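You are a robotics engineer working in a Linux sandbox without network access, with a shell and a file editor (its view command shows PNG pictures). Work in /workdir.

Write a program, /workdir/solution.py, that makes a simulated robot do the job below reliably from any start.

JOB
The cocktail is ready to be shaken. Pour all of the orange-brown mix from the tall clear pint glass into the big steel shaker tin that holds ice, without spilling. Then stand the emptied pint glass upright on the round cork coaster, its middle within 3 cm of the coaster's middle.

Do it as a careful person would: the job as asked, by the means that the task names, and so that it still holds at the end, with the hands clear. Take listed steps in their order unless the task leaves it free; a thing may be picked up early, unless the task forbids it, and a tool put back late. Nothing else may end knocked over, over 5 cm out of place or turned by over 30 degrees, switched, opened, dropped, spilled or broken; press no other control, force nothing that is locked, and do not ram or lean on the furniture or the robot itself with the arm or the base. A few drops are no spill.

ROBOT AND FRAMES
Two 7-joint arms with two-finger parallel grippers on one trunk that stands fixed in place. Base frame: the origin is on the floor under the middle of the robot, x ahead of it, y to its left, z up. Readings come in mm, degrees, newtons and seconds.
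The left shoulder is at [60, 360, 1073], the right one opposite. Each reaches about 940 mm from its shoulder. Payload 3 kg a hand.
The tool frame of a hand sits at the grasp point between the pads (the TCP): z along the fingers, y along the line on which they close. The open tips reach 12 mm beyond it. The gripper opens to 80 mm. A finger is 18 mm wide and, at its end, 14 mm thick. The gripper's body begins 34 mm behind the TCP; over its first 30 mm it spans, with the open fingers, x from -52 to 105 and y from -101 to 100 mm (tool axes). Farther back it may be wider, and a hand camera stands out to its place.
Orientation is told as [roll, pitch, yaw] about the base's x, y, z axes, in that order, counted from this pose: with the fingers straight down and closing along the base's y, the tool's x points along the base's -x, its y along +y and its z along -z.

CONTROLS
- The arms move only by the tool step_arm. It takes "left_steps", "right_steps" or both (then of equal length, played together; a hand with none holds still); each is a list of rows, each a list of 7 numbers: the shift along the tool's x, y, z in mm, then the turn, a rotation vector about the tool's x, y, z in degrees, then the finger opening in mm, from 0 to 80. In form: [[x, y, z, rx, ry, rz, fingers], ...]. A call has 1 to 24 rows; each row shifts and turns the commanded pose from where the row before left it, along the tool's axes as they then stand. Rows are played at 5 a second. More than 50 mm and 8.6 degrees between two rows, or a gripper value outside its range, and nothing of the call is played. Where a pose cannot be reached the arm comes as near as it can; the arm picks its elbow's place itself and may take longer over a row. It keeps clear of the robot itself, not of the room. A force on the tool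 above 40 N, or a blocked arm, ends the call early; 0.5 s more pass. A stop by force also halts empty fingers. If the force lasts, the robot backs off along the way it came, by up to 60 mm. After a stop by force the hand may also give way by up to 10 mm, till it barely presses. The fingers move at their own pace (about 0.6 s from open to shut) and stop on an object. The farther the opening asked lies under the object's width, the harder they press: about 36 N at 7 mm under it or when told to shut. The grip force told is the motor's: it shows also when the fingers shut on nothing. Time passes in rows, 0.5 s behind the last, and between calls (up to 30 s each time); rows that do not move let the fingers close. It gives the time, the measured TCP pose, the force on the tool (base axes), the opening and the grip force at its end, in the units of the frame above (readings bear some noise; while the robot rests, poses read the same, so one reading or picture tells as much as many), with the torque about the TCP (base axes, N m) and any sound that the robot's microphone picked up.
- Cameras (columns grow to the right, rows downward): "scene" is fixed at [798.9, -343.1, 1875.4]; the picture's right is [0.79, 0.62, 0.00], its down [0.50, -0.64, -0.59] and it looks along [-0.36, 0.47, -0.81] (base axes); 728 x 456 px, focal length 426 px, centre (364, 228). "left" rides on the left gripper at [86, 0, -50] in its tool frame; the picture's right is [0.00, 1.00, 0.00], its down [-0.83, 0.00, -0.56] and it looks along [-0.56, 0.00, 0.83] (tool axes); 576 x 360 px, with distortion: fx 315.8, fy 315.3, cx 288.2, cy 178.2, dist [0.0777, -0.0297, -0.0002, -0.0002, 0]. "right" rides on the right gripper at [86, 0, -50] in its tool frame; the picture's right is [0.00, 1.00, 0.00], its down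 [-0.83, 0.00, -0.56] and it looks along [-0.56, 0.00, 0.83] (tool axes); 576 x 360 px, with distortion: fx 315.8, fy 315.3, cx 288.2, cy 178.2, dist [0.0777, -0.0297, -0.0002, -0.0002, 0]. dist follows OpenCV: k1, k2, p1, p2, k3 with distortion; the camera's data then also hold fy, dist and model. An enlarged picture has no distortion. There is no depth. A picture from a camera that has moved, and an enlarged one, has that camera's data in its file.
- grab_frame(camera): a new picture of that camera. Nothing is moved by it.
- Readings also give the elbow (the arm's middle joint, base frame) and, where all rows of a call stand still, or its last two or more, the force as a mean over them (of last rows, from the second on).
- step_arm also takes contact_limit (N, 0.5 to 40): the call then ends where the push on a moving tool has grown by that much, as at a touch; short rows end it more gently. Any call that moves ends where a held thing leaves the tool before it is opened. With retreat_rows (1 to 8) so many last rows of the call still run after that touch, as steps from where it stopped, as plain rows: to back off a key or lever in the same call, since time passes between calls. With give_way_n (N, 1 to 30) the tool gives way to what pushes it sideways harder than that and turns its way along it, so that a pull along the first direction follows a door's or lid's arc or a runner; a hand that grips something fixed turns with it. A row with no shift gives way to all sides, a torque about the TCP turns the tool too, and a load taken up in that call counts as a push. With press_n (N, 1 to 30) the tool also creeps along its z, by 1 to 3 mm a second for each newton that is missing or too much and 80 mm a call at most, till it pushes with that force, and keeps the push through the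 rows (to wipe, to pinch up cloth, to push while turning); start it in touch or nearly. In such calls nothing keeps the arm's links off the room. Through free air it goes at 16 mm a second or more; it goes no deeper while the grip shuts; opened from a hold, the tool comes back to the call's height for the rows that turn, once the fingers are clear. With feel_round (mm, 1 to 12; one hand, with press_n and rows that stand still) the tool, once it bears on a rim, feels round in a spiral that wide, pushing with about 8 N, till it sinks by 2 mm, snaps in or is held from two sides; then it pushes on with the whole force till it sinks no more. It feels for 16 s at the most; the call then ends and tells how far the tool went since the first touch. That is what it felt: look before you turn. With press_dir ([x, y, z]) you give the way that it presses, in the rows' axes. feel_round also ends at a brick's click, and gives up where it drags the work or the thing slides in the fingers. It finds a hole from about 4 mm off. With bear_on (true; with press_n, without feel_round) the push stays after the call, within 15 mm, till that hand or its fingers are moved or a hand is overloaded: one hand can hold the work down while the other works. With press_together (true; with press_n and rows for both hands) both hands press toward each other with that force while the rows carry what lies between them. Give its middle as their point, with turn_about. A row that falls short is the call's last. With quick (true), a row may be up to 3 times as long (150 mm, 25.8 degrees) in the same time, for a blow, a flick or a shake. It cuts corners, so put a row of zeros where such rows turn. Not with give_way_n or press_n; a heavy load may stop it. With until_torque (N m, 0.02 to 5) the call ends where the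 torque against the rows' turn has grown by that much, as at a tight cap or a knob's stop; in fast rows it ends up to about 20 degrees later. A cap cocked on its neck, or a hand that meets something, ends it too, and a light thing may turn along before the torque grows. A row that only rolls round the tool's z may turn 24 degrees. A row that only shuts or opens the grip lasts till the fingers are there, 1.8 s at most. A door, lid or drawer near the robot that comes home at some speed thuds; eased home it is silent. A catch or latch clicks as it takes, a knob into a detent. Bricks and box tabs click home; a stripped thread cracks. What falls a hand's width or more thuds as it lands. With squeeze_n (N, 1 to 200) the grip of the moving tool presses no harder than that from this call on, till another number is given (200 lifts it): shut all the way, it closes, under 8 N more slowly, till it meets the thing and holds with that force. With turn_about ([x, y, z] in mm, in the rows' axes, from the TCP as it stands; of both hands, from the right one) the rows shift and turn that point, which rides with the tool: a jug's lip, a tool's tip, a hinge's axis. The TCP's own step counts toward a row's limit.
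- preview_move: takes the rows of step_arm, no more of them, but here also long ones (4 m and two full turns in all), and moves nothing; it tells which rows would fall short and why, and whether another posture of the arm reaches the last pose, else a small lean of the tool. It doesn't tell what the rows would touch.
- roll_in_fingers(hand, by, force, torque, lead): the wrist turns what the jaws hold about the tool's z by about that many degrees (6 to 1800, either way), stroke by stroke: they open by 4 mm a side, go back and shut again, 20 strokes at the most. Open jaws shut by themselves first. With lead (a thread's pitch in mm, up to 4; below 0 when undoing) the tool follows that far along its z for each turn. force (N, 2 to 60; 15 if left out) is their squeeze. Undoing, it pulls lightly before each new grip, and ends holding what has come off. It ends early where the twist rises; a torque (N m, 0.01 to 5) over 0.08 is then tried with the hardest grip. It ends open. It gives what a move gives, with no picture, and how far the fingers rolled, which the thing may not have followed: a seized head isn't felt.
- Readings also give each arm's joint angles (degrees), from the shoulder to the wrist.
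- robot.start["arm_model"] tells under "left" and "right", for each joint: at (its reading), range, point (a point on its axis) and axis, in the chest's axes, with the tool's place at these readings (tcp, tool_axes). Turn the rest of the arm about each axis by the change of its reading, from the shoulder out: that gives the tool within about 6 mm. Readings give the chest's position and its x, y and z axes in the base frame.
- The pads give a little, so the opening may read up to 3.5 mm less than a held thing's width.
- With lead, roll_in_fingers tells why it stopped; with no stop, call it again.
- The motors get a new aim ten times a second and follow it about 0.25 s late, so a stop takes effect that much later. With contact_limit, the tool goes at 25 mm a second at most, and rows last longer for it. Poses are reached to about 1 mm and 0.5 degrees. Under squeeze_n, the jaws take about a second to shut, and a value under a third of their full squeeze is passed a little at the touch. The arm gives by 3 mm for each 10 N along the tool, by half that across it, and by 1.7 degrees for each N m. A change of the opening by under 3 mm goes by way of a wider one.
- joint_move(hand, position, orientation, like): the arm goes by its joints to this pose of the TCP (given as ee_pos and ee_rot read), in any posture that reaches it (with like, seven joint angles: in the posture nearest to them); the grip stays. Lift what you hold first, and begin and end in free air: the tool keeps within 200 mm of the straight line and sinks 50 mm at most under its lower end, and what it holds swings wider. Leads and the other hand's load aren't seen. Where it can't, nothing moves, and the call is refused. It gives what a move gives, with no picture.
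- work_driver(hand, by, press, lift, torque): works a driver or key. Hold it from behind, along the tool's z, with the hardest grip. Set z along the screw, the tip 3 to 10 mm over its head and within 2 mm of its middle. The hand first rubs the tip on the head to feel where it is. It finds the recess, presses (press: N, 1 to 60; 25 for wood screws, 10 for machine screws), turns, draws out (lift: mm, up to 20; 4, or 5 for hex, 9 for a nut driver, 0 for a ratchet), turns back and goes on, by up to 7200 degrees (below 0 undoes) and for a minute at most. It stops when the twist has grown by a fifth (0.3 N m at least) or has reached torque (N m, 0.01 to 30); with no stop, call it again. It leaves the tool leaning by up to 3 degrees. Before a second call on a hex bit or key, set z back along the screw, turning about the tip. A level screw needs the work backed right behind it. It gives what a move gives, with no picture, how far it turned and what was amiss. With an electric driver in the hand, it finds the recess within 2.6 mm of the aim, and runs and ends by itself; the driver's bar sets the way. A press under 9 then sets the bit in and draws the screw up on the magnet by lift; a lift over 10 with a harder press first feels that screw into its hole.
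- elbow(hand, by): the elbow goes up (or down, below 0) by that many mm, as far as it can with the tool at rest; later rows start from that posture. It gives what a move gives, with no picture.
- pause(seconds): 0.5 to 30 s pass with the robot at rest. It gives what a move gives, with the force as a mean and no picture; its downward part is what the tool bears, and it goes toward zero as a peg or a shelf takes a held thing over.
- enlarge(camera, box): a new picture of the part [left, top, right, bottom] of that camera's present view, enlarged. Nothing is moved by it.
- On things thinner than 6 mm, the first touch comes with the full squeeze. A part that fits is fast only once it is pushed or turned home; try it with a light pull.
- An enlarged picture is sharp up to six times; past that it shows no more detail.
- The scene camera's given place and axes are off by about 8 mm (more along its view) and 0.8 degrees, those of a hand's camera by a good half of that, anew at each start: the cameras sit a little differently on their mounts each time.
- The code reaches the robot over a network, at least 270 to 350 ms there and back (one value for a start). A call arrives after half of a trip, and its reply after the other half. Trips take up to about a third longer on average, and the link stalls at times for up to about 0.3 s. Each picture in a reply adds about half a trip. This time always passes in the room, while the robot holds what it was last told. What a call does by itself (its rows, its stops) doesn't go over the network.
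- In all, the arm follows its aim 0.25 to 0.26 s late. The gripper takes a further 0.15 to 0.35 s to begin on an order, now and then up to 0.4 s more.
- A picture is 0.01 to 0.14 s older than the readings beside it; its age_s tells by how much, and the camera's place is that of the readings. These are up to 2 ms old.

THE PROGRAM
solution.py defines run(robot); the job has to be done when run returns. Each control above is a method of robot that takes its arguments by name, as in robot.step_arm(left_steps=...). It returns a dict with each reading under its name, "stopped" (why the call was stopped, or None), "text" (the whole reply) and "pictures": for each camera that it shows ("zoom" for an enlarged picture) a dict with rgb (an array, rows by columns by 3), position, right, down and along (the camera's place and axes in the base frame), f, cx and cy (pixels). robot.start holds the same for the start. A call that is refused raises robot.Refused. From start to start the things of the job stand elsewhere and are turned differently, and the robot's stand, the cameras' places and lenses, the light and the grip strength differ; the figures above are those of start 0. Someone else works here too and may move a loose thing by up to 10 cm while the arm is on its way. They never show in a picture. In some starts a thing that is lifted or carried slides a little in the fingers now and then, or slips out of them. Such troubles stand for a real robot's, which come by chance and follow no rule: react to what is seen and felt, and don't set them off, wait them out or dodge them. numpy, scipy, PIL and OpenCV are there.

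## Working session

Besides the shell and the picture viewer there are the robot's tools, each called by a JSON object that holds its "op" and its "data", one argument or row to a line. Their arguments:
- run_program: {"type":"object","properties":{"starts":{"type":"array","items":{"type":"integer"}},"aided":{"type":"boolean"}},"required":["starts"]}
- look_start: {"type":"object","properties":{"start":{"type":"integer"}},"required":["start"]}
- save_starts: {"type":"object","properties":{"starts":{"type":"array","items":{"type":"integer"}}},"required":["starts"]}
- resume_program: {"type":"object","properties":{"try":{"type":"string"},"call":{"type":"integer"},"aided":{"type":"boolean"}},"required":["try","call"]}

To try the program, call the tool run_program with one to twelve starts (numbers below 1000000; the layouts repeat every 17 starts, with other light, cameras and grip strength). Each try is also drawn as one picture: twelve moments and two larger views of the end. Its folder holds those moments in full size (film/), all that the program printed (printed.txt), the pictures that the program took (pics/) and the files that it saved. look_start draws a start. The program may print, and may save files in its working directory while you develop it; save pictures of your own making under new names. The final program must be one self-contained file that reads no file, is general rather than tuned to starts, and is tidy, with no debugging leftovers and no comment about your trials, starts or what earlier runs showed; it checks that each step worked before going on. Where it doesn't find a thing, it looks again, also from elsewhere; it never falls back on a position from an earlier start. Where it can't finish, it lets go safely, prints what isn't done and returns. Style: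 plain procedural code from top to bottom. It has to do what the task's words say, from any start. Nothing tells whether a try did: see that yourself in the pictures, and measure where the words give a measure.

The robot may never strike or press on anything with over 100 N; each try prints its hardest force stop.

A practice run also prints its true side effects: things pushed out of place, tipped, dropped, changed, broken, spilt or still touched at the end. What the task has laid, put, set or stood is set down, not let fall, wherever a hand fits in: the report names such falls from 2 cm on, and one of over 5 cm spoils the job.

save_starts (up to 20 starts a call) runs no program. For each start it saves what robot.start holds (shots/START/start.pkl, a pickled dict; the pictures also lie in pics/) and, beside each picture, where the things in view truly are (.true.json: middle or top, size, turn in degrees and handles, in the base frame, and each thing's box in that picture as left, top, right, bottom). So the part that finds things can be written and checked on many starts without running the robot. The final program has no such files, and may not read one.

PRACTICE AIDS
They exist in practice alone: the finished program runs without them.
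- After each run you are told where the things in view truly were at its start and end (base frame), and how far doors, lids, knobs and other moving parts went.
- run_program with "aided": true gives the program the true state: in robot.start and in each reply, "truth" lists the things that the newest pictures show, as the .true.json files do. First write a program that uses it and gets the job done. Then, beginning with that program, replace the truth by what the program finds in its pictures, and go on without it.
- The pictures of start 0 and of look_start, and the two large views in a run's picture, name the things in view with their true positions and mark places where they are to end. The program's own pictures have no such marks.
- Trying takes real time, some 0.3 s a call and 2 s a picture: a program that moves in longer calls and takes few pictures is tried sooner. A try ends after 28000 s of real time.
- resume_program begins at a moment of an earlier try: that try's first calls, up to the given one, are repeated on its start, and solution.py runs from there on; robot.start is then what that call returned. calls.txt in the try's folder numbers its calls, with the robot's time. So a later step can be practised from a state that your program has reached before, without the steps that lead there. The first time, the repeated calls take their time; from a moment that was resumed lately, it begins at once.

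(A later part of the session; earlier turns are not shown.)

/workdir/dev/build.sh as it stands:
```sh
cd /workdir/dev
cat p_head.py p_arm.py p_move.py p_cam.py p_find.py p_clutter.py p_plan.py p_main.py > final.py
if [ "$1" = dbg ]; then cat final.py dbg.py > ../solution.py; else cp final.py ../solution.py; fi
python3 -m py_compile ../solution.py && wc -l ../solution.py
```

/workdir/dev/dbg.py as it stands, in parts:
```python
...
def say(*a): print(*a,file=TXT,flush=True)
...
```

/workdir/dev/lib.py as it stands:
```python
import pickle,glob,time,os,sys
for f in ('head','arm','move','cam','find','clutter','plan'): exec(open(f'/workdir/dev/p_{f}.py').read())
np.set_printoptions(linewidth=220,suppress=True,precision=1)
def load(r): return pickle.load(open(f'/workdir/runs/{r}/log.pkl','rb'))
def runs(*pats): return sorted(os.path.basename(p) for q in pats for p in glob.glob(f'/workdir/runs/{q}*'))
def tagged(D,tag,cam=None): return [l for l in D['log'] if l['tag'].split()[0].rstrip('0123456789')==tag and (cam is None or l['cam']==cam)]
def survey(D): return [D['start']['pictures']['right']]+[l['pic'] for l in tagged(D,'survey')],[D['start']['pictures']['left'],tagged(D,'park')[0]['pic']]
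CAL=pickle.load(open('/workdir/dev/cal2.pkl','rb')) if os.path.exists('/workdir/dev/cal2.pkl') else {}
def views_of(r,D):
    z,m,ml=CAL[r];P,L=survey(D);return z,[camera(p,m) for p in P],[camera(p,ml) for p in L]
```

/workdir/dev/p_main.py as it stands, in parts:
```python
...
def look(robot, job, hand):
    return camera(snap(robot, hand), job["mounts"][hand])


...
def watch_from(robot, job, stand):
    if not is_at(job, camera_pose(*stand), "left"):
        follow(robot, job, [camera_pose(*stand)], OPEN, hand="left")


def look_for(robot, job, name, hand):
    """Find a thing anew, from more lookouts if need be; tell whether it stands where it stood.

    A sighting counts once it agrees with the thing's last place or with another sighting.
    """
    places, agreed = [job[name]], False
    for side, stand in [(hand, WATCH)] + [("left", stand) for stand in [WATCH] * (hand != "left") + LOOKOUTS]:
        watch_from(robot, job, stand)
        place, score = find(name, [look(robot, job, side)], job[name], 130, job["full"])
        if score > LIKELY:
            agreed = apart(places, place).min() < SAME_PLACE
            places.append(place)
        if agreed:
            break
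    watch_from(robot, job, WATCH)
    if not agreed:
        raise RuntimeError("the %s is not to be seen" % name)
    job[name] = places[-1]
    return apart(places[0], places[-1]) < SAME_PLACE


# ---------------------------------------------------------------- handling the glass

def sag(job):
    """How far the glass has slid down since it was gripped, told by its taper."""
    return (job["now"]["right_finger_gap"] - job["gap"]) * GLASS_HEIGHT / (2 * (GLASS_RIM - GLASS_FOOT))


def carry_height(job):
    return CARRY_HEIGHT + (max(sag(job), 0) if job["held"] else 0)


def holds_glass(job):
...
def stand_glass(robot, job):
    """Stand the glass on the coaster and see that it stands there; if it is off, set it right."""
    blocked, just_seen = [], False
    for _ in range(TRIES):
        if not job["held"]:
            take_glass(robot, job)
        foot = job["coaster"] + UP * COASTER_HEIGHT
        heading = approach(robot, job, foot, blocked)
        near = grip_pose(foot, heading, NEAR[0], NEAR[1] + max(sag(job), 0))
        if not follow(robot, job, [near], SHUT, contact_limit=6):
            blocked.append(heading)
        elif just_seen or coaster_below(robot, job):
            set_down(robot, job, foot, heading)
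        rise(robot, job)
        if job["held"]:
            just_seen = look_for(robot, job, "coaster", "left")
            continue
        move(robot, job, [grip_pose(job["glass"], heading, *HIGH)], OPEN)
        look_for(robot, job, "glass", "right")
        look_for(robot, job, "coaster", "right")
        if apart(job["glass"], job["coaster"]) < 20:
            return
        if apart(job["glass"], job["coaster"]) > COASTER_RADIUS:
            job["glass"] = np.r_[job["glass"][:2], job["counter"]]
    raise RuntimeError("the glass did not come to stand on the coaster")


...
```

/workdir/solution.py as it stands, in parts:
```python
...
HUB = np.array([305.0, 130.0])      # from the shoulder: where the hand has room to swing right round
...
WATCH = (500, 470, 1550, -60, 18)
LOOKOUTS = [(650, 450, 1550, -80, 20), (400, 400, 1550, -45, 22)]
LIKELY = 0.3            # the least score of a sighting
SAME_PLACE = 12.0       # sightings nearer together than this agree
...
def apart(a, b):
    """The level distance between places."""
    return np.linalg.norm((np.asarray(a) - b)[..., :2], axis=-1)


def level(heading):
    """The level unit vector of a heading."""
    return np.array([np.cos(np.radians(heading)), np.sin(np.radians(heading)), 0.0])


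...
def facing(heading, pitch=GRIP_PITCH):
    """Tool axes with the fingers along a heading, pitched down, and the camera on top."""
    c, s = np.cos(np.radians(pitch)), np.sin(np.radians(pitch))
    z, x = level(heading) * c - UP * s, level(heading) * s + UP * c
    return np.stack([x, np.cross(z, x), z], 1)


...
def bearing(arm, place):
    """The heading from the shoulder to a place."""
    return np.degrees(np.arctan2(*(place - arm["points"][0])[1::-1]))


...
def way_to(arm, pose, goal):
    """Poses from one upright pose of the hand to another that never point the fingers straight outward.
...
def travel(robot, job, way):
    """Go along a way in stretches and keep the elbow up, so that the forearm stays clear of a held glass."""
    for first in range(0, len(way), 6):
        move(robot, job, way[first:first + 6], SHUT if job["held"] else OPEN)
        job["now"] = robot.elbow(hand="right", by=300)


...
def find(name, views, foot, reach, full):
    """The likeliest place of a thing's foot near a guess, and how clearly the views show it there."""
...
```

```bash
cd /workdir; python3 - <<'E'
import cv2,glob,numpy as np
f=sorted(glob.glob('runs/027_start3008/pics/*.png'))[-6:];print([p[-14:] for p in f])
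ims=[cv2.resize(cv2.imread(p),(512,320)) for p in f];cv2.imwrite('dev/v.png',np.vstack([np.hstack(ims[:3]),np.hstack(ims[3:])]))
E
grep -n grab runs/027_start3008/calls.txt | tail -7
```

```text
['s/082_left.png', 's/087_zoom.png', '/102_right.png', 's/104_left.png', 's/106_left.png', 's/108_left.png']
37:37 100.2 s grab_frame
60:60 138.8 s grab_frame
64:64 146.4 s grab_frame
80:80 185.4 s grab_frame
82:82 188.4 s grab_frame
84:84 191.0 s grab_frame
86:86 193.8 s grab_frame
```

View /workdir/dev/v.png

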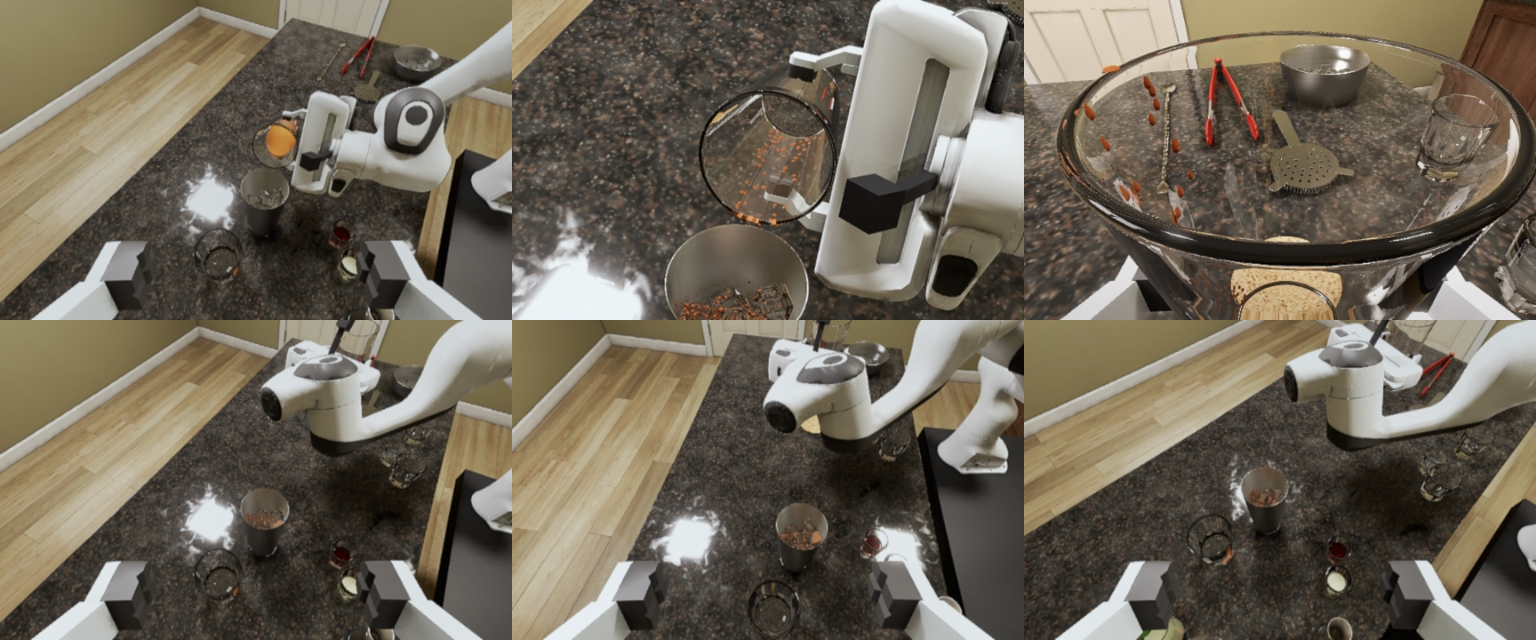

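```bash
cd /workdir; python3 - <<'E'
def sub(f,a,b):
    s=open(f).read(); assert s.count(a)==1,(f,a,s.count(a)); open(f,'w').write(s.replace(a,b))
s=open('dev/p_main.py').read()
i,j=s.index('def look_for('),s.index('# ---------------------------------------------------------------- handling the glass')
s=s[:i]+'''def look_for(robot, job, name, hand):
    """Find a thing anew, from more lookouts if need be; tell whether it stands where it stood.

    A sighting settles it once it agrees with the thing's last place or with another sighting.
    Failing that, the clearest one gives the place to try next.
    """
    places, scores, agreed = [job[name]], [0.0], False
    for side, stand in [(hand, WATCH)] + [("left", stand) for stand in [WATCH] * (hand != "left") + LOOKOUTS]:
        watch_from(robot, job, stand)
        place, score = find(name, [look(robot, job, side)], job[name], 130, job["full"])
        if score > LIKELY:
            agreed = apart(places, place).min() < SAME_PLACE
            places.append(place)
            scores.append(score)
        if agreed:
            break
    watch_from(robot, job, WATCH)
    if len(places) == 1:
        raise RuntimeError("the %s is not to be seen" % name)
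    job[name] = places[-1 if agreed else np.argmax(scores)]
    return apart(places[0], job[name]) < SAME_PLACE


def step_aside(robot, job):
    """Draw the raised right hand in to the hub, where it hides little from the lookouts."""
    place, rot = job["right"]
    hub = np.r_[job["arm"]["points"][0][:2] + HUB, place[2]]
    swing = 70 if rot[:, 2] @ level(bearing(job["arm"], place) + 90) > 0 else 290
    travel(robot, job, way_to(job["arm"], job["right"], (hub, facing(bearing(job["arm"], hub) + swing))))


'''+s[j:]
open('dev/p_main.py','w').write(s)
sub('dev/p_main.py','''        if job["held"]:
            just_seen =''','''        if job["held"]:
            step_aside(robot, job)
            just_seen =''')
E
sh dev/build.sh dbg
cat > dev/inject.py <<'E'

# ======== fault injection: the look through the glass always fails
def coaster_below(robot,job): say('inject');return False
E
cat dev/inject.py >> solution.py; rm -rf __pycache__
```

```text
976 ../solution.py
```

{"op": "run_program", "data": {
  "starts": [3008,3006,3001]
}}

```text
start 3008: the program ran to its end; ended at 229 s after 102 calls; force stops 0; side effects: none; picture: runs/028_start3008/film.png
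truly, at the start (base frame, mm): pint mixing glass middle [528.0, 37.0, 983.0], turned -131.0 degrees; steel shaker tin middle [625.0, 215.0, 999.0], turned 90.0 degrees; coaster middle [609.0, -254.0, 913.0], turned -72.0 degrees; bottle cap middle [380.0, 428.0, 1163.0], turned 68.0 degrees; ice cube middle [617.0, 219.0, 1049.0], turned 173.0 degrees; ice cube middle [607.0, 192.0, 1040.0], turned -134.0 degrees; ice cube middle [609.0, 240.0, 1034.0], turned 122.0 degrees; ice cube middle [631.0, 219.0, 1029.0], turned 40.0 degrees; ice cube middle [651.0, 218.0, 1019.0], turned 52.0 degrees; ice cube middle [638.0, 239.0, 1009.0], turned 69.0 degrees; ice cube middle [639.0, 193.0, 1008.0], turned -48.0 degrees; steel jigger middle [362.0, 297.0, 971.0], turned 90.0 degrees; tall dark rum bottle middle [380.0, 428.0, 1040.0], turned 68.0 degrees; lime shot glass middle [416.0, 214.0, 943.0], turned 60.0 degrees; red bitter shot glass middle [455.0, 161.0, 943.0], turned 82.0 degrees; small rocks glass middle [388.0, -345.0, 949.0], turned 120.0 degrees
truly, at the end (base frame, mm): pint mixing glass middle [609.0, -255.0, 989.0], turned -10.0 degrees; steel shaker tin middle [625.0, 215.0, 999.0], turned 90.0 degrees; coaster middle [609.0, -254.0, 913.0], turned -73.0 degrees; syrup shot glass middle [431.0, -211.0, 943.0], turned 62.0 degrees; small rocks glass middle [384.0, -156.0, 949.0], turned 102.0 degrees; coil cocktail strainer middle [551.0, -437.0, 917.0], turned -89.0 degrees; small rocks glass middle [388.0, -345.0, 949.0], turned 120.0 degrees; ice cube middle [607.0, 192.0, 1040.0], turned -133.0 degrees; ice cube middle [639.0, 193.0, 1008.0], turned -48.0 degrees
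truly, parts that move: glass cabinet drawer slides from 0 (shut) to 475 (open) mm: 0 at the start, 0 to 0 on the way, 0 at the end
The mix is in the tin and the glass stands on the coaster.

start 3006: the program ran to its end; ended at 243 s after 111 calls; force stops 0; side effects: none; picture: runs/028_start3006/film.png
truly, at the start (base frame, mm): pint mixing glass middle [365.0, 46.0, 983.0], turned 4.0 degrees; steel shaker tin middle [625.0, 165.0, 999.0], turned 90.0 degrees; coaster middle [556.0, -186.0, 913.0], turned -30.0 degrees; bottle cap middle [385.0, 378.0, 1164.0], turned 81.0 degrees; bottle cap middle [480.0, 428.0, 1206.0], turned 60.0 degrees; ice cube middle [617.0, 169.0, 1049.0], turned 173.0 degrees; ice cube middle [607.0, 142.0, 1040.0], turned -134.0 degrees
truly, at the end (base frame, mm): pint mixing glass middle [560.0, -186.0, 989.0], turned 2.0 degrees; steel shaker tin middle [625.0, 165.0, 999.0], turned 90.0 degrees; coaster middle [556.0, -186.0, 913.0], turned -30.0 degrees; bottle cap middle [480.0, 428.0, 1206.0], turned 60.0 degrees; syrup shot glass middle [431.0, -261.0, 943.0], turned 62.0 degrees; small rocks glass middle [384.0, -206.0, 949.0], turned 102.0 degrees; coil cocktail strainer middle [551.0, -487.0, 917.0], turned -89.0 degrees; small rocks glass middle [388.0, -395.0, 949.0], turned 120.0 degrees; bottle cap middle [590.0, 465.0, 1061.0], turned 65.0 degrees; ice cube middle [607.0, 142.0, 1040.0], turned -133.0 degrees; red bitter bottle middle [480.0, 428.0, 1061.0], turned 60.0 degrees; ice cube middle [639.0, 143.0, 1008.0], turned -48.0 degrees
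truly, parts that move: glass cabinet drawer slides from 0 (shut) to 475 (open) mm: 0 at the start, 0 to 0 on the way, 0 at the end; bar tool cabinet drawer slides from 0 (shut) to 475 (open) mm: 0 at the start, 0 to 0 on the way, 0 at the end
The mix is in the tin and the glass stands on the coaster.

start 3001: the program ran to its end; ended at 203 s after 89 calls; force stops 0; side effects: none; picture: runs/028_start3001/film.png
truly, at the start (base frame, mm): pint mixing glass middle [437.0, 42.0, 983.0], turned 34.0 degrees; steel shaker tin middle [675.0, 215.0, 999.0], turned 90.0 degrees; coaster middle [595.0, 26.0, 913.0], turned 34.0 degrees; bottle cap middle [430.0, 428.0, 1163.0], turned 68.0 degrees; bottle cap middle [530.0, 478.0, 1206.0], turned 60.0 degrees; bottle cap middle [415.0, 538.0, 1136.0], turned 75.0 degrees; tall dark rum bottle middle [430.0, 428.0, 1040.0], turned 68.0 degrees
truly, at the end (base frame, mm): pint mixing glass middle [595.0, 28.0, 989.0], turned -178.0 degrees; steel shaker tin middle [675.0, 215.0, 999.0], turned 90.0 degrees; coaster middle [595.0, 26.0, 913.0], turned 34.0 degrees; bottle cap middle [530.0, 478.0, 1206.0], turned 60.0 degrees; ice cube middle [657.0, 192.0, 1040.0], turned -132.0 degrees; bottle cap middle [430.0, 428.0, 1163.0], turned 68.0 degrees; ice cube middle [689.0, 193.0, 1008.0], turned -48.0 degrees; ice cube middle [701.0, 219.0, 1019.0], turned 53.0 degrees; bottle cap middle [415.0, 538.0, 1136.0], turned 75.0 degrees; red bitter shot glass middle [505.0, 161.0, 943.0], turned 82.0 degrees; bottle cap middle [540.0, 600.0, 1116.0], turned 70.0 degrees; small rocks glass middle [434.0, -156.0, 949.0], turned 102.0 degrees; syrup shot glass middle [481.0, -211.0, 943.0],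 turned 62.0 degrees; lime shot glass middle [466.0, 214.0, 943.0], turned 60.0 degrees; bottle cap middle [640.0, 515.0, 1061.0], turned 65.0 degrees; red bitter bottle middle [530.0, 478.0, 1061.0], turned 60.0 degrees
The mix is in the tin and the glass stands on the coaster.
```

```bash
cd /workdir; python3 dev/brief.py 028; python3 - <<'E'
exec(open('dev/lib.py').read())
ims=[[l for l in load(r)['log'] if l['cam']=='left'][-1]['pic']['rgb'] for r in runs('028')]
cv2.imwrite('dev/v.png',np.hstack([cv2.resize(i,(448,280)) for i in ims])[...,::-1])
E
```

```text
start3001 g0.83 t0.85 c0.89 H(315,32) R32 g0.99 r1.1 e[-0.8,-1.52,-0.1] <75.9> t0.77 r1.41 mix t0.72 <74.3> r1.36 empty H(100,37) R25 INJ c0.93 H(100,35) R34 touch g0.9 c0.65 | clear 54 margin 17
start3006 g0.86 t1.07 c0.92 H(85,-3) R-3 g0.95 r1.24 e[-0.75,0.73,1.27] <75.9> <75.4> <74.8> t1.01 r1.34 mix t0.89 <74.1> r1.21 empty H(115,25) R25 INJ c0.94 H(115,25) R25 touch g1.01 c0.66 | clear 49 margin 17
start3008 g0.72 t1.02 c0.87 H(95,32) R32 g0.96 r1.08 e[0.15,-0.46,0.61] <75.5> t0.94 r1.37 mix t0.87 r1.21 empty H(245,30) R31 INJ c0.94 H(245,30) R31 touch g0.81 c0.69 | clear 56 margin 18
```

View /workdir/dev/v.png

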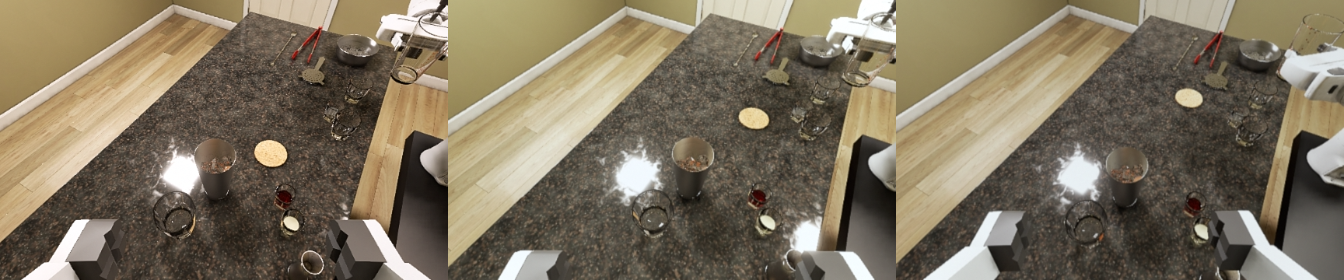

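```bash
cd /workdir; cat dev/build.sh; sh dev/build.sh; rm -rf __pycache__; wc -l solution.py; awk 'length>120' solution.py | wc -l; grep -n -i -E "dbg|debug|inject|truth|open\(|pickle|log\(" solution.py; python3 -m pyflakes solution.py 2>&1 | head; sed -n 1,330p solution.py
```

```text
cd /workdir/dev
cat p_head.py p_arm.py p_move.py p_cam.py p_find.py p_clutter.py p_plan.py p_main.py > final.py
if [ "$1" = dbg ]; then cat final.py dbg.py > ../solution.py; else cp final.py ../solution.py; fi
python3 -m py_compile ../solution.py && wc -l ../solution.py
924 ../solution.py
924 solution.py
0
427:    return np.log(colours.mean(-1) + 15)
python3.13: No module named pyflakes
"""Pour the mix from the pint glass into the shaker tin, then stand the glass on the coaster.

Lengths are in mm, angles in degrees, places in the robot's base frame.
"""
import cv2
import numpy as np
from scipy import ndimage
from scipy.optimize import least_squares
from scipy.spatial import cKDTree
from scipy.spatial.transform import Rotation

# The things of the job.
GLASS_HEIGHT, GLASS_RIM, GLASS_FOOT = 147.0, 43.5, 29.5
MIX_HEIGHT, MIX_RADIUS = 48.0, 31.0
TIN_HEIGHT, TIN_RIM = 178.0, 48.5
COASTER_HEIGHT, COASTER_RADIUS = 6.0, 50.0

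# The rim is wider than the gripper opens, so the glass is held low, from the side, camera on top.
GRIP_HEIGHT = 80.0      # of the TCP over the glass's foot
GRIP_AHEAD = 6.0        # of the glass's axis before the TCP
GRIP_WIDTH = 75.5       # of the glass between the pads
GRIP_PITCH = 4.0        # of the fingers under the level
OPEN, SHUT = 80.0, 0.0
HUB = np.array([305.0, 130.0])      # from the shoulder: where the hand has room to swing right round

# Where the hand stops on its way to the grip: drawn back, raised, and pitched down.
HIGH, HOVER, NEAR = (70, 215, 30), (65, 90, 15), (55, 45, GRIP_PITCH)
LOW, UNDER, GRIP = (55, -11, GRIP_PITCH), (0, -11, GRIP_PITCH), (0, 0, GRIP_PITCH)
LOWEST = (0, -26, GRIP_PITCH)   # with the gripper's body just over the counter
CARRY_HEIGHT = 205.0    # of the glass's foot
LEAST_ROOMS = (2, -6, -15)      # round the arm, tried in turn; the map draws things larger than they are

# The pour, in degrees of tilt: slowly while the mix stays in, then briskly so that it leaves the lip cleanly.
POISED, EMPTIED = 60, 135
TILT_IN = range(0, POISED + 1, 4)
TILT_OVER = (64, 70, 78, 86, 94, 102, 110, 118, 126, 132, EMPTIED)
POUR_SWINGS = (328, 320, 335, 312, 304, 296)    # headings from the bearing at which the wrist can roll that far

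# Places of the hand cameras (x, y, z, heading, pitch). The left one keeps watch while the right hand works.
CAMERA_IN_TOOL = np.array([86.0, 0.0, -50.0])
SURVEY = [(340, -430, 1430, -45, 56), (400, -260, 1430, -15, 56), (620, -260, 1430, -45, 56), (620, 60, 1430, -10, 56),
          (430, 220, 1430, 25, 50), (380, 20, 1430, 15, 56), (360, -100, 1430, 0, 28)]
TO_WATCH = [(376, 377, 1500, 210, 90), (500, 400, 1536, 270, 60)]
WATCH = (500, 470, 1550, -60, 18)
LOOKOUTS = [(650, 450, 1550, -80, 20), (400, 400, 1550, -45, 22)]

LIKELY = 0.3            # the least score of a sighting
SAME_PLACE = 12.0       # sightings nearer together than this agree
TRIES = 5

UP = np.array([0.0, 0.0, 1.0])
FINGERS_DOWN = np.diag([-1.0, 1.0, -1.0])


# ---------------------------------------------------------------- geometry

def unit(v):
    return np.asarray(v, float) / np.linalg.norm(v)


def apart(a, b):
    """The level distance between places."""
    return np.linalg.norm((np.asarray(a) - b)[..., :2], axis=-1)


def level(heading):
    """The level unit vector of a heading."""
    return np.array([np.cos(np.radians(heading)), np.sin(np.radians(heading)), 0.0])


def turn(axis, angle):
    """The rotation by an angle about a unit axis."""
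    return cv2.Rodrigues(np.asarray(axis, float) * np.radians(angle))[0]


def rotvec(rot):
    return Rotation.from_matrix(rot).as_rotvec()


def facing(heading, pitch=GRIP_PITCH):
    """Tool axes with the fingers along a heading, pitched down, and the camera on top."""
    c, s = np.cos(np.radians(pitch)), np.sin(np.radians(pitch))
    z, x = level(heading) * c - UP * s, level(heading) * s + UP * c
    return np.stack([x, np.cross(z, x), z], 1)


def grip_pose(foot, heading, back=0.0, up=0.0, pitch=GRIP_PITCH):
    """The tool's pose on a glass whose foot is at the given place, or drawn back and up from there."""
    return foot - level(heading) * (GRIP_AHEAD + back) + UP * (GRIP_HEIGHT + up), facing(heading, pitch)


def camera_pose(x, y, z, heading, pitch):
    """The tool's pose that brings its camera to a place."""
    return np.array([x, y, z], float) - facing(heading, pitch) @ CAMERA_IN_TOOL, facing(heading, pitch)


def tool_pose(reply, hand="right"):
    rot = Rotation.from_euler("xyz", reply[hand + "_ee_rot"], degrees=True).as_matrix()
    return np.array(reply[hand + "_ee_pos"], float), rot @ FINGERS_DOWN


# ---------------------------------------------------------------- the arm's model

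def arm_model(start):
    """The right arm's joints, and balls (link, middle, radius) that cover it from the elbow to the fingers' roots."""
    model = start["arm_model"]["right"]
    chest = np.array(start["chest position"])
    points = np.array(model["point"]) + chest
    axes = np.array([unit(a) for a in model["axis"]])
    tcp = np.array(model["tcp"]) + chest
    tool = Rotation.from_matrix(np.array(model["tool_axes"]).T).as_matrix()
    wrist, along, across, fingers = points[5], axes[4], axes[5], tool[:, 2]
    knuckle = points[6] - fingers * ((points[6] - wrist) @ fingers)
    balls = [(3, points[3], 65), (4, wrist - along * 290, 62), (4, wrist - along * 220, 60),
             (4, wrist - along * 170 + across * 45, 50), (4, wrist - along * 100 + across * 85, 32),
             (4, wrist + across * 55, 55), (4, wrist + across * 80, 52), (5, wrist, 55),
             (5, knuckle - fingers * 10, 52), (5, knuckle + fingers * 25, 50)]
    gripper = [((0, 0, -135), 48), ((-45, -45, -130), 28), ((-41, 0, -55), 18), ((-41, 0, -72), 18),
               ((88, 0, -65), 21), ((0, 88, -112), 16)]
    gripper += [((0, y, z), 19) for y in range(-84, 85, 21) for z in (-51, -70, -88)]
    balls += [(6, tcp + tool @ np.array(middle, float), r) for middle, r in gripper]
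    return {"at": np.array(model["at"]), "range": np.array(model["range"]), "points": points, "axes": axes,
            "tcp": tcp, "tool": tool, "link": np.array([b[0] for b in balls]),
            "middle": np.array([b[1] for b in balls]), "radius": np.array([b[2] for b in balls], float)}


def link_moves(arm, joints):
    """Each link's rotation and shift from where it is in the model."""
    rot, shift, rots, shifts = np.eye(3), np.zeros(3), [], []
    for point, axis, angle in zip(arm["points"], arm["axes"], joints - arm["at"]):
        step = turn(axis, angle)
        rot, shift = rot @ step, rot @ (point - step @ point) + shift
        rots.append(rot)
        shifts.append(shift)
    return np.array(rots), np.array(shifts)


def solve_arm(arm, pose, joints):
    """The joint angles near the given ones that reach a pose, or None."""
    joints = np.array(joints, float)
    low, high = arm["range"][:, 0] + 3, arm["range"][:, 1] - 3
    for _ in range(40):
        rots, shifts = link_moves(arm, joints)
        tcp, tool = rots[6] @ arm["tcp"] + shifts[6], rots[6] @ arm["tool"]
        error = np.r_[(pose[0] - tcp) / 300, rotvec(pose[1] @ tool.T)]
        if np.linalg.norm(error) < 2e-3:
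            return joints
        axes = np.einsum("ijk,ik->ij", rots, arm["axes"])
        points = np.einsum("ijk,ik->ij", rots, arm["points"]) + shifts
        jacobian = np.r_[np.cross(axes, tcp - points).T / 300, axes.T]
        for _ in range(3):
            step = np.degrees(jacobian.T @ np.linalg.solve(jacobian @ jacobian.T + 1e-3 * np.eye(6), error))
            at_end = ((joints <= low) & (step < 0)) | ((joints >= high) & (step > 0))
            if not at_end.any():
                break
            jacobian[:, at_end] = 0
        joints = np.clip(joints + step * min(1.0, 25 / (np.abs(step).max() + 1e-9)), low, high)
    return None


def arm_balls(arm, joints):
    """The middles and radii of the balls that cover the arm."""
    rots, shifts = link_moves(arm, np.asarray(joints, float))
    middles = np.einsum("ijk,ik->ij", rots[arm["link"]], arm["middle"]) + shifts[arm["link"]]
    return middles, arm["radius"]


def joint_margin(arm, joints):
    return np.minimum(joints - arm["range"][:, 0], arm["range"][:, 1] - joints).min()


def bearing(arm, place):
    """The heading from the shoulder to a place."""
    return np.degrees(np.arctan2(*(place - arm["points"][0])[1::-1]))


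def posture(arm, pose, heading):
    """Joint angles for a pose with the elbow high and the wrist above the tool, or None.

    The wrist cannot point the fingers straight away from the shoulder in this posture, so headings
    are counted from the bearing leftward, once round: from about 20 to about 340 degrees.
    """
    swing = (heading - bearing(arm, pose[0])) % 360
    wrist = [np.interp(swing, [20, 90, 180, 270, 340], row)
             for row in ([140, 70, 0, -70, -140], [40, 95, 140, 95, 40], [25, 45, 0, -45, -25])]
    return solve_arm(arm, pose, [bearing(arm, pose[0] - 210 * pose[1][:, 2]) - 5, 15, 8, 120, *wrist])


# ---------------------------------------------------------------- moving

def rows_along(pose, path, grip, step, swing=8.5):
    """The rows that take the tool from a pose through a list of poses."""
    (place, rot), rows = pose, []
    for next_place, next_rot in path:
        spin = np.degrees(rotvec(rot.T @ next_rot))
        count = max(1, int(np.ceil(max(np.linalg.norm(next_place - place) / step, np.linalg.norm(spin) / swing))))
        for _ in range(count):
            rows.append([float(v) for v in (*(rot.T @ (next_place - place) / count), *(spin / count), grip)])
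            rot = rot @ Rotation.from_rotvec(spin / count, degrees=True).as_matrix()
        place = next_place
    return rows


def follow(robot, job, path, grip, step=45.0, hand="right", **options):
    """Move along a list of poses; tell whether the tool got to the last one."""
    rows = rows_along(job[hand], path, grip, step) + [[0, 0, 0, 0, 0, 0, grip]]
    for part in np.array_split(rows, -(-len(rows) // 24)):
        job["now"] = robot.step_arm(**{hand + "_steps": part.tolist()}, **options)
        if job["now"]["stopped"]:
            break
    arrived = not job["now"]["stopped"] and is_at(job, path[-1], hand)
    job[hand] = path[-1] if arrived else tool_pose(job["now"], hand)
    return arrived


def move(robot, job, path, grip, step=45.0):
    """Move the right hand where nothing should be in its way."""
    if not follow(robot, job, path, grip, step):
        raise RuntimeError("the hand did not get through: %s" % (job["now"]["stopped"] or "out of reach"))


def reachable(robot, job, way, stops):
    """Whether the right arm can go along a way and then through some stops."""
    path = way[::-1][::len(way) // (23 - len(stops)) + 1][::-1] + stops
    return "every row is in reach" in robot.preview_move(
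        right_steps=rows_along(job["right"], path, OPEN, np.inf, np.inf))["text"]


def is_at(job, pose, hand="right"):
    place, rot = tool_pose(job["now"], hand)
    return np.linalg.norm(place - pose[0]) < 12 and np.degrees(np.linalg.norm(rotvec(rot.T @ pose[1]))) < 3.5


def way_to(arm, pose, goal):
    """Poses from one upright pose of the hand to another that never point the fingers straight outward.

    The hand can swing through pointing at the shoulder only close to the robot, so it does that at a hub.
    """
    def stage(place, rot):
        heading = np.degrees(np.arctan2(rot[1, 1], rot[0, 1])) + 90
        pitch = np.degrees(np.arctan2(-rot[2, 2], rot[2, 0]))
        return np.r_[place, (heading - bearing(arm, place)) % 360, pitch]

    stages = [stage(*pose), stage(*goal)]
    if (stages[0][3] < 180) != (stages[1][3] < 180):
        hub = arm["points"][0][:2] + HUB
        stages[1:1] = [np.r_[hub, z, np.clip(swing, 70, 290), pitch] for _, _, z, swing, pitch in stages]
    path = []
    for a, b in zip(stages, stages[1:]):
        count = int(max(np.linalg.norm((b - a)[:3]) / 40, np.abs(b - a)[3:].max() / 7.5)) + 1
        path += [(s[:3], facing(bearing(arm, s[:3]) + s[3], s[4])) for s in np.linspace(a, b, count + 1)[1:]]
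    return path


def travel(robot, job, way):
    """Go along a way in stretches and keep the elbow up, so that the forearm stays clear of a held glass."""
    for first in range(0, len(way), 6):
        move(robot, job, way[first:first + 6], SHUT if job["held"] else OPEN)
        job["now"] = robot.elbow(hand="right", by=300)


def set_fingers(robot, job, grip):
    job["now"] = robot.step_arm(right_steps=[[0, 0, 0, 0, 0, 0, grip]] * 3)


# ---------------------------------------------------------------- cameras

def camera(picture, mount=np.zeros(6)):
    """A picture with its camera's data, corrected by the mount's shift and turn (in camera axes)."""
    axes = np.stack([picture["right"], picture["down"], picture["along"]], 1)
    return {"rgb": picture["rgb"], "place": picture["position"] + axes @ mount[:3],
            "axes": axes @ cv2.Rodrigues(np.radians(mount[3:]))[0],
            "lens": np.array([[picture["f"], 0, picture["cx"]], [0, picture.get("fy", picture["f"]), picture["cy"]],
                              [0, 0, 1.0]]),
            "dist": np.array(picture.get("dist", np.zeros(5)), float)}


def project(view, points):
    """The pixels of points; those behind the camera or far aside land outside the picture."""
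    local = (np.asarray(points, float) - view["place"]) @ view["axes"]
    depth = np.maximum(local[..., 2], 1e-6)
    x, y = local[..., 0] / depth, local[..., 1] / depth
    rr = np.minimum(x * x + y * y, 1.5)
    k1, k2, p1, p2, k3 = view["dist"]
    scale = 1 + rr * (k1 + rr * (k2 + rr * k3))
    x, y = np.clip(x, -3, 3), np.clip(y, -3, 3)
    x, y = x * scale + 2 * p1 * x * y + p2 * (rr + 2 * x * x), y * scale + p1 * (rr + 2 * y * y) + 2 * p2 * x * y
    lens = view["lens"]
    return np.stack([lens[0, 0] * x + lens[0, 2] - 0.5, lens[1, 1] * y + lens[1, 2] - 0.5], -1)


def sight_lines(view, pixels):
    """The directions in which pixels look, in camera axes."""
    flat = cv2.undistortPoints(np.asarray(pixels, float).reshape(-1, 1, 2) + 0.5, view["lens"], view["dist"])
    return np.c_[flat.reshape(-1, 2), np.ones(len(flat))]


def on_level(view, lines, height):
    """Where sight lines meet a level plane."""
    rays = lines @ view["axes"].T
    return view["place"] + rays * ((height - view["place"][2]) / np.minimum(rays[:, 2], -1e-3))[:, None]


def sample(image, pixels):
    """An image's values at a table of pixels."""
    return cv2.remap(image, pixels[..., 0].astype(np.float32), pixels[..., 1].astype(np.float32), cv2.INTER_LINEAR)


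def gray(rgb):
    return cv2.cvtColor(rgb, cv2.COLOR_RGB2GRAY)


def shown(view, pixels):
    """Whether pixels lie in a hand camera's picture and clear of the two fingers in its lower corners."""
    rows, cols = view["rgb"].shape[:2]
    u, v = pixels[..., 0], pixels[..., 1]
    lens = view["lens"]
    fingers = ((v - lens[1, 2]) / lens[1, 1] > 0.27) & (np.abs(u - lens[0, 2]) / lens[0, 0] > 0.33)
    return (u > 1) & (u < cols - 2) & (v > 1) & (v < rows - 2) & ~fingers


def features(picture):
    """The sight lines and descriptors of the specks in a hand camera's picture."""
    view = camera(picture)
    points, descriptors = cv2.SIFT_create(2500, contrastThreshold=0.01).detectAndCompute(gray(picture["rgb"]), None)
    if descriptors is None:
        return np.zeros((0, 3)), np.zeros((0, 128), np.float32)
    pixels = np.array([p.pt for p in points]) - 0.25
    keep = shown(view, pixels)
    return sight_lines(view, pixels)[keep], descriptors[keep]
```

```bash
cd /workdir; sed -n 330,640p solution.py
```

```text
    return sight_lines(view, pixels)[keep], descriptors[keep]


def match(first, second):
    """The pairs of sight lines that show the same speck in two pictures."""
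    if min(len(first[0]), len(second[0])) < 2:
        return np.zeros((0, 3)), np.zeros((0, 3))
    pairs = [(a.queryIdx, a.trainIdx) for a, b in cv2.BFMatcher().knnMatch(first[1], second[1], k=2)
             if a.distance < 0.75 * b.distance]
    pairs = np.array(pairs, int).reshape(-1, 2)
    return first[0][pairs[:, 0]], second[0][pairs[:, 1]]


def calibrate(pictures, specks):
    """The counter's height and the camera's mount, from specks of the counter seen in several pictures."""
    pairs = [(pictures[i], pictures[j], *match(specks[i], specks[j])) for j in range(len(pictures)) for i in range(j)]

    def misses(x):
        return np.concatenate([(on_level(camera(a, x[1:]), lines_a, x[0]) - on_level(camera(b, x[1:]), lines_b, x[0]))
                               [:, :2] for a, b, lines_a, lines_b in pairs])

    top = min(p["position"][2] for p in pictures)
    height = max(np.arange(top - 900, top - 200, 5.0),
                 key=lambda z: (np.linalg.norm(misses(np.r_[z, np.zeros(6)]), axis=1) < 10).sum())
    x = np.r_[height, np.zeros(6)]
    for reach in (25.0, 5.0, 2.5):
        good = np.linalg.norm(misses(x), axis=1) < reach
        if good.sum() < 100:
            return None
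        x = least_squares(lambda x: np.r_[misses(x)[good].ravel(), x[1:4] / 6, x[4:] / 0.6], x, loss="soft_l1").x
    return x[0], x[1:]


def locate_camera(pictures, views, specks, counter):
    """The mount of another camera, from specks of the counter that known views show too."""
    pairs = [(picture, view, *match(own, theirs)) for picture, own in zip(pictures, map(features, pictures))
             for view, theirs in zip(views, specks)]
    places = np.concatenate([on_level(view, theirs, counter) for _, view, _, theirs in pairs])

    def misses(mount):
        return (np.concatenate([on_level(camera(p, mount), mine, counter) for p, _, mine, _ in pairs]) - places)[:, :2]

    mount = np.zeros(6)
    for reach in (30.0, 6.0, 3.0):
        good = np.linalg.norm(misses(mount), axis=1) < reach
        if good.sum() < 15:
            break
        mount = least_squares(lambda m: np.r_[misses(m)[good].ravel(), m[:3] / 5, m[3:] / 0.5], mount,
                              loss="soft_l1").x
    return mount


# ---------------------------------------------------------------- finding the things

def blur(image, sigma):
    return cv2.GaussianBlur(image, (0, 0), sigma)


def patch(middle, reach, cell):
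    """A square table of points on the level plane through a middle."""
    steps = np.arange(-int(reach / cell), int(reach / cell) + 1) * cell
    return middle + np.stack([*np.meshgrid(steps, steps, indexing="ij"), np.zeros((len(steps),) * 2)], -1)


def flat_view(view, points):
    """The colours that a view shows at a table of points, and where it shows them."""
    pixels = project(view, points)
    return sample(view["rgb"], pixels).astype(np.float32), shown(view, pixels)


def offsets(radius, cell):
    steps = np.arange(-int(radius / cell) - 1, int(radius / cell) + 2) * cell
    x, y = np.meshgrid(steps, steps, indexing="ij")
    return x + 1j * y


def around(image, kernel):
    """The kernel's weighted mean of an image round each cell."""
    kernel = (kernel / np.abs(kernel).sum()).astype(np.float32)
    return cv2.filter2D(image.astype(np.float32), -1, kernel, borderType=cv2.BORDER_CONSTANT)


def ring_votes(image, seen, cell, radius):
    """For each cell, how well the image's edges run along circles round it, and how much of them is seen."""
    image = blur(image, 0.8)
    slope = cv2.Sobel(image, cv2.CV_32F, 0, 1) + 1j * cv2.Sobel(image, cv2.CV_32F, 1, 0)
    seen = cv2.erode(seen.astype(np.uint8), np.ones((5, 5))) > 0
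    floor = np.median(np.abs(slope[seen])) if seen.any() else 1.0
    edges = np.where(seen, slope ** 2 / (np.abs(slope) ** 2 + floor ** 2 + 1e-6), 0)
    offset = offsets(radius + 4.5, cell)
    ring = np.exp(-0.5 * ((np.abs(offset) - radius) / 1.5) ** 2)
    along = ring * np.exp(2j * np.angle(offset))
    votes = sum(around(e, k) * np.abs(k).sum() for e, k in ((edges.real, along.real), (edges.imag, along.imag)))
    return votes / ring.sum(), around(seen, ring)


def brightness(colours):
    return np.log(colours.mean(-1) + 15)


def rim_score(views, points, cell, radius):
    """For each point, how clearly the views show a level rim round it: about 0 for none, up to 1."""
    votes, shares = 0.0, 0.0
    for view in views:
        colours, seen = flat_view(view, points)
        vote, share = ring_votes(brightness(colours), seen, cell, radius)
        votes, shares = votes + vote, shares + share
    return votes / np.maximum(shares, min(2.0, 0.8 * len(views)))


def peak(points, score):
    index = np.unravel_index(np.argmax(score), score.shape)
    return points[index], float(score[index])


def mix_colour(colours):
    """Where colours are the strong orange of the mix."""
    r, g, b = np.moveaxis(np.asarray(colours, np.float32), -1, 0)
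    return (r > 90) & (b < 0.52 * r) & (g > b + 0.15 * (r - b)) & (g < b + 0.64 * (r - b))


def cork_colour(colours):
    """Where colours are the light tan of cork, or too bright to tell."""
    r, g, b = np.moveaxis(np.asarray(colours, np.float32), -1, 0)
    return (r > 150) & (b < 0.92 * r) & (b > 0.3 * r) & (g > b + 0.45 * (r - b)) | (np.minimum(r, g) > 240)


def colour_share(views, points, cell, colour, radius):
    """For each point, how much of a level disc round it has a colour, and the ring outside it has not."""
    reach = np.abs(offsets(1.6 * radius, cell))
    disc, ring = 1.0 * (reach < radius), 1.0 * ((reach > 1.25 * radius) & (reach < 1.6 * radius))
    shares, weights = 0.0, 0.0
    for view in views:
        colours, seen = flat_view(view, points)
        coloured = colour(colours) & seen
        shares, weights = shares + around(coloured, disc) - around(coloured, ring), weights + around(seen, disc)
    return shares / np.maximum(weights, min(2.0, 0.8 * len(views)))


def mix_score(views, points, cell):
    """For each point, how clearly the views show the mix in a glass that stands there."""
    return colour_share(views, points + UP * MIX_HEIGHT, cell, mix_colour, MIX_RADIUS)


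def find(name, views, foot, reach, full):
    """The likeliest place of a thing's foot near a guess, and how clearly the views show it there."""
    cell = 2.0
    points = patch(foot, reach + 85, cell)
    if name == "tin":
        score = 1.5 * rim_score(views, points + UP * TIN_HEIGHT, cell, TIN_RIM - 0.5)
    elif name == "coaster":
        top = points + UP * COASTER_HEIGHT
        score = np.minimum(rim_score(views, top, cell, COASTER_RADIUS),
                           colour_share(views, top, cell, cork_colour, COASTER_RADIUS))
    else:
        score = 2 * rim_score(views, points + UP * GLASS_HEIGHT, cell, GLASS_RIM - 1.5)
        if full:
            score = np.minimum(score, mix_score(views, points, cell))
    return peak(points, np.where(apart(points, foot) <= reach, score, 0))


def fit_rim(view, middle, reach, axes=np.eye(3)):
    """The middle of the glass's rim near a guess, in the plane of the first two axes, and how clearly it shows."""
    cell = 0.7
    offset = patch(np.zeros(3), reach + GLASS_RIM + 8, cell)
    points = middle + offset @ axes.T
    score = 2 * rim_score([view], points, cell, GLASS_RIM - 1.5)
    return peak(points, np.where(apart(offset, 0) <= reach, score, 0))


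def clutter_map(views, middle):
    """Points that fill whatever stands on the counter, and the room that no view shows.

    The bare counter shows the same specks from every side. Where the views disagree something stands,
    and it is no higher than a level through which a view sees bare counter.
    """
    cell = 2.0
    points = patch(middle, 600, cell)
    colours, seen = zip(*(flat_view(view, points) for view in views))
    specks = [blur(brightness(c), 0.6) - blur(brightness(c), 2.0) for c in colours]
    power = [blur(s * s, 2.2) for s in specks]
    agreed = np.zeros((len(views), *points.shape[:2]), int)
    for j in range(len(views)):
        for i in range(j):
            alike = blur(specks[i] * specks[j], 2.2) > 0.75 * np.sqrt(power[i] * power[j] + 1e-7)
            agreed[[i, j]] += alike & seen[i] & seen[j]
    bare_in = [ndimage.binary_erosion(count > 0, iterations=4) for count in agreed]
    bare = ndimage.binary_opening(agreed.sum(0) >= 4, iterations=2)
    front = points[ndimage.binary_opening(bare, iterations=12)][:, 0].min(initial=middle[0])
    grid, filled = points[::3, ::3], (~bare & (points[..., 0] > front + 20))[::3, ::3]
    layers = []
    for height in range(20, 340, 20):
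        filled = ndimage.binary_opening(filled, np.ones((3, 3)))
        layers.append(grid[filled] + UP * height)
        for view, mask in zip(views, bare_in):
            behind = on_level(view, (grid[filled] + UP * height - view["place"]) @ view["axes"], middle[2])
            filled[filled.copy()] = ~ndimage.map_coordinates(mask, (behind - points[0, 0])[:, :2].T / cell, order=0)
    return np.concatenate(layers)


# ---------------------------------------------------------------- choosing the way in

def way_in(foot, heading):
    """The open hand's poses from high over a glass down to the grip."""
    return [grip_pose(foot, heading, *stand) for stand in (HIGH, HOVER, NEAR, LOW, UNDER, GRIP)]


def obstacles(job):
    """A search tree of the clutter and the tin."""
    tin = [job["tin"] + level(heading) * TIN_RIM + UP * height
           for heading in range(0, 360, 10) for height in np.linspace(0, TIN_HEIGHT, 12)]
    return cKDTree(np.r_[job["clutter"], tin])


def room_along(job, tree, poses, joints):
    """The least room round the arm at a list of poses, and its joints' least margin."""
    room, margin = np.inf, np.inf
    for pose in poses:
        joints = None if joints is None else solve_arm(job["arm"], pose, joints)
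        if joints is None:
            return -np.inf, -np.inf
        middles, radii = arm_balls(job["arm"], joints)
        over_counter = (middles[:, 2] - radii)[job["arm"]["link"] < 6] - job["counter"]
        from_clutter = tree.query(middles, distance_upper_bound=150)[0] - radii - 6
        room = min(room, over_counter.min(), from_clutter.min())
        margin = min(margin, joint_margin(job["arm"], joints))
    return room, margin


def headings(job, tree, foot):
    """The headings from which the hand can work on a glass at a place, with their room, the best first.

    Those to the right of the bearing are favoured, since the hand pours from that side.
    """
    ranked = []
    for swing in range(25, 340, 5):
        heading = bearing(job["arm"], foot) + swing
        poses = way_in(foot, heading)[::-1] + [grip_pose(foot, heading, 0, CARRY_HEIGHT)]
        room, margin = room_along(job, tree, poses, posture(job["arm"], poses[0], heading))
        if room > LEAST_ROOMS[-1]:
            merit = min(room, 30) + 2 * min(room - 14, 0) + 0.3 * min(margin, 25) + 15 * (swing > 180)
            ranked.append((merit, heading, room))
    return [choice[1:] for choice in sorted(ranked, reverse=True)]


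def approach(robot, job, foot, blocked):
    """Bring the hand high over a place from the roomiest side that is not blocked; give the heading."""
    tree = obstacles(job)
    job["now"] = robot.elbow(hand="right", by=300)
    ranked = headings(job, tree, foot)
    for least in LEAST_ROOMS:
        for heading, room in ranked:
            if room < least or any(level(heading) @ level(other) > 0.97 for other in blocked):
                continue
            stops = way_in(foot, heading)
            if job["held"]:
                stops[0] = grip_pose(foot, heading, HIGH[0], carry_height(job))
            way = way_to(job["arm"], job["right"], stops[0])
            if reachable(robot, job, way, stops[1:]):
                travel(robot, job, way)
                if room_along(job, tree, stops, job["now"]["right_joint angles"])[0] > least:
                    return heading
    raise RuntimeError("the hand has no room there")


# ---------------------------------------------------------------- looking

def snap(robot, hand):
    return robot.grab_frame(camera=hand)["pictures"][hand]


def look(robot, job, hand):
    return camera(snap(robot, hand), job["mounts"][hand])


def look_closely(robot, job, place):
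    """The watching camera's view of a place, enlarged three times."""
    size = np.array(job["watch"]["rgb"].shape[1::-1])
    corner = np.clip(project(job["watch"], place) - size / 6, 0, size - size / 3)
    box = [int(v) for v in (*corner, *(corner + size / 3))]
    return camera(robot.enlarge(camera="left", box=box)["pictures"]["zoom"], job["mounts"]["left"])


def survey(robot, job):
    """Look over the counter: calibrate the hand cameras, find the things of the job and map the rest."""
    if not follow(robot, job, [camera_pose(*stand) for stand in TO_WATCH + [WATCH]], OPEN, hand="left"):
        raise RuntimeError("the left hand did not get to its lookout")
    left, right = [robot.start["pictures"]["left"], snap(robot, "left")], [robot.start["pictures"]["right"]]
    for shift in (0, 50):
        poses = [camera_pose(x + shift, y + shift, *rest) for x, y, *rest in SURVEY]
        for path in [way_to(job["arm"], job["right"], poses[0])] + [[pose] for pose in poses[1:]]:
            follow(robot, job, path, OPEN)
            right.append(snap(robot, "right"))
        specks = [features(picture) for picture in right]
        calibration = calibrate(right, specks)
        if calibration is None:
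            continue
        job["counter"], mount = calibration
        views = [camera(picture, mount) for picture in right]
        job["mounts"] = {"right": mount, "left": locate_camera(left, views, specks, job["counter"])}
        views += [camera(picture, job["mounts"]["left"]) for picture in left]
        middle = np.array([600.0, 0.0, job["counter"]])
        found = {name: find(name, views, middle, 450, True) for name in ("glass", "tin", "coaster")}
        if all(score > 1.5 * LIKELY for _, score in found.values()):
            job["watch"], job["clutter"] = views[-1], clutter_map(views, middle)
            for name, (place, _) in found.items():
                job[name] = place
                job["clutter"] = job["clutter"][apart(job["clutter"], place) > 60]
            return
    raise RuntimeError("the glass, the tin and the coaster were not all found")
```

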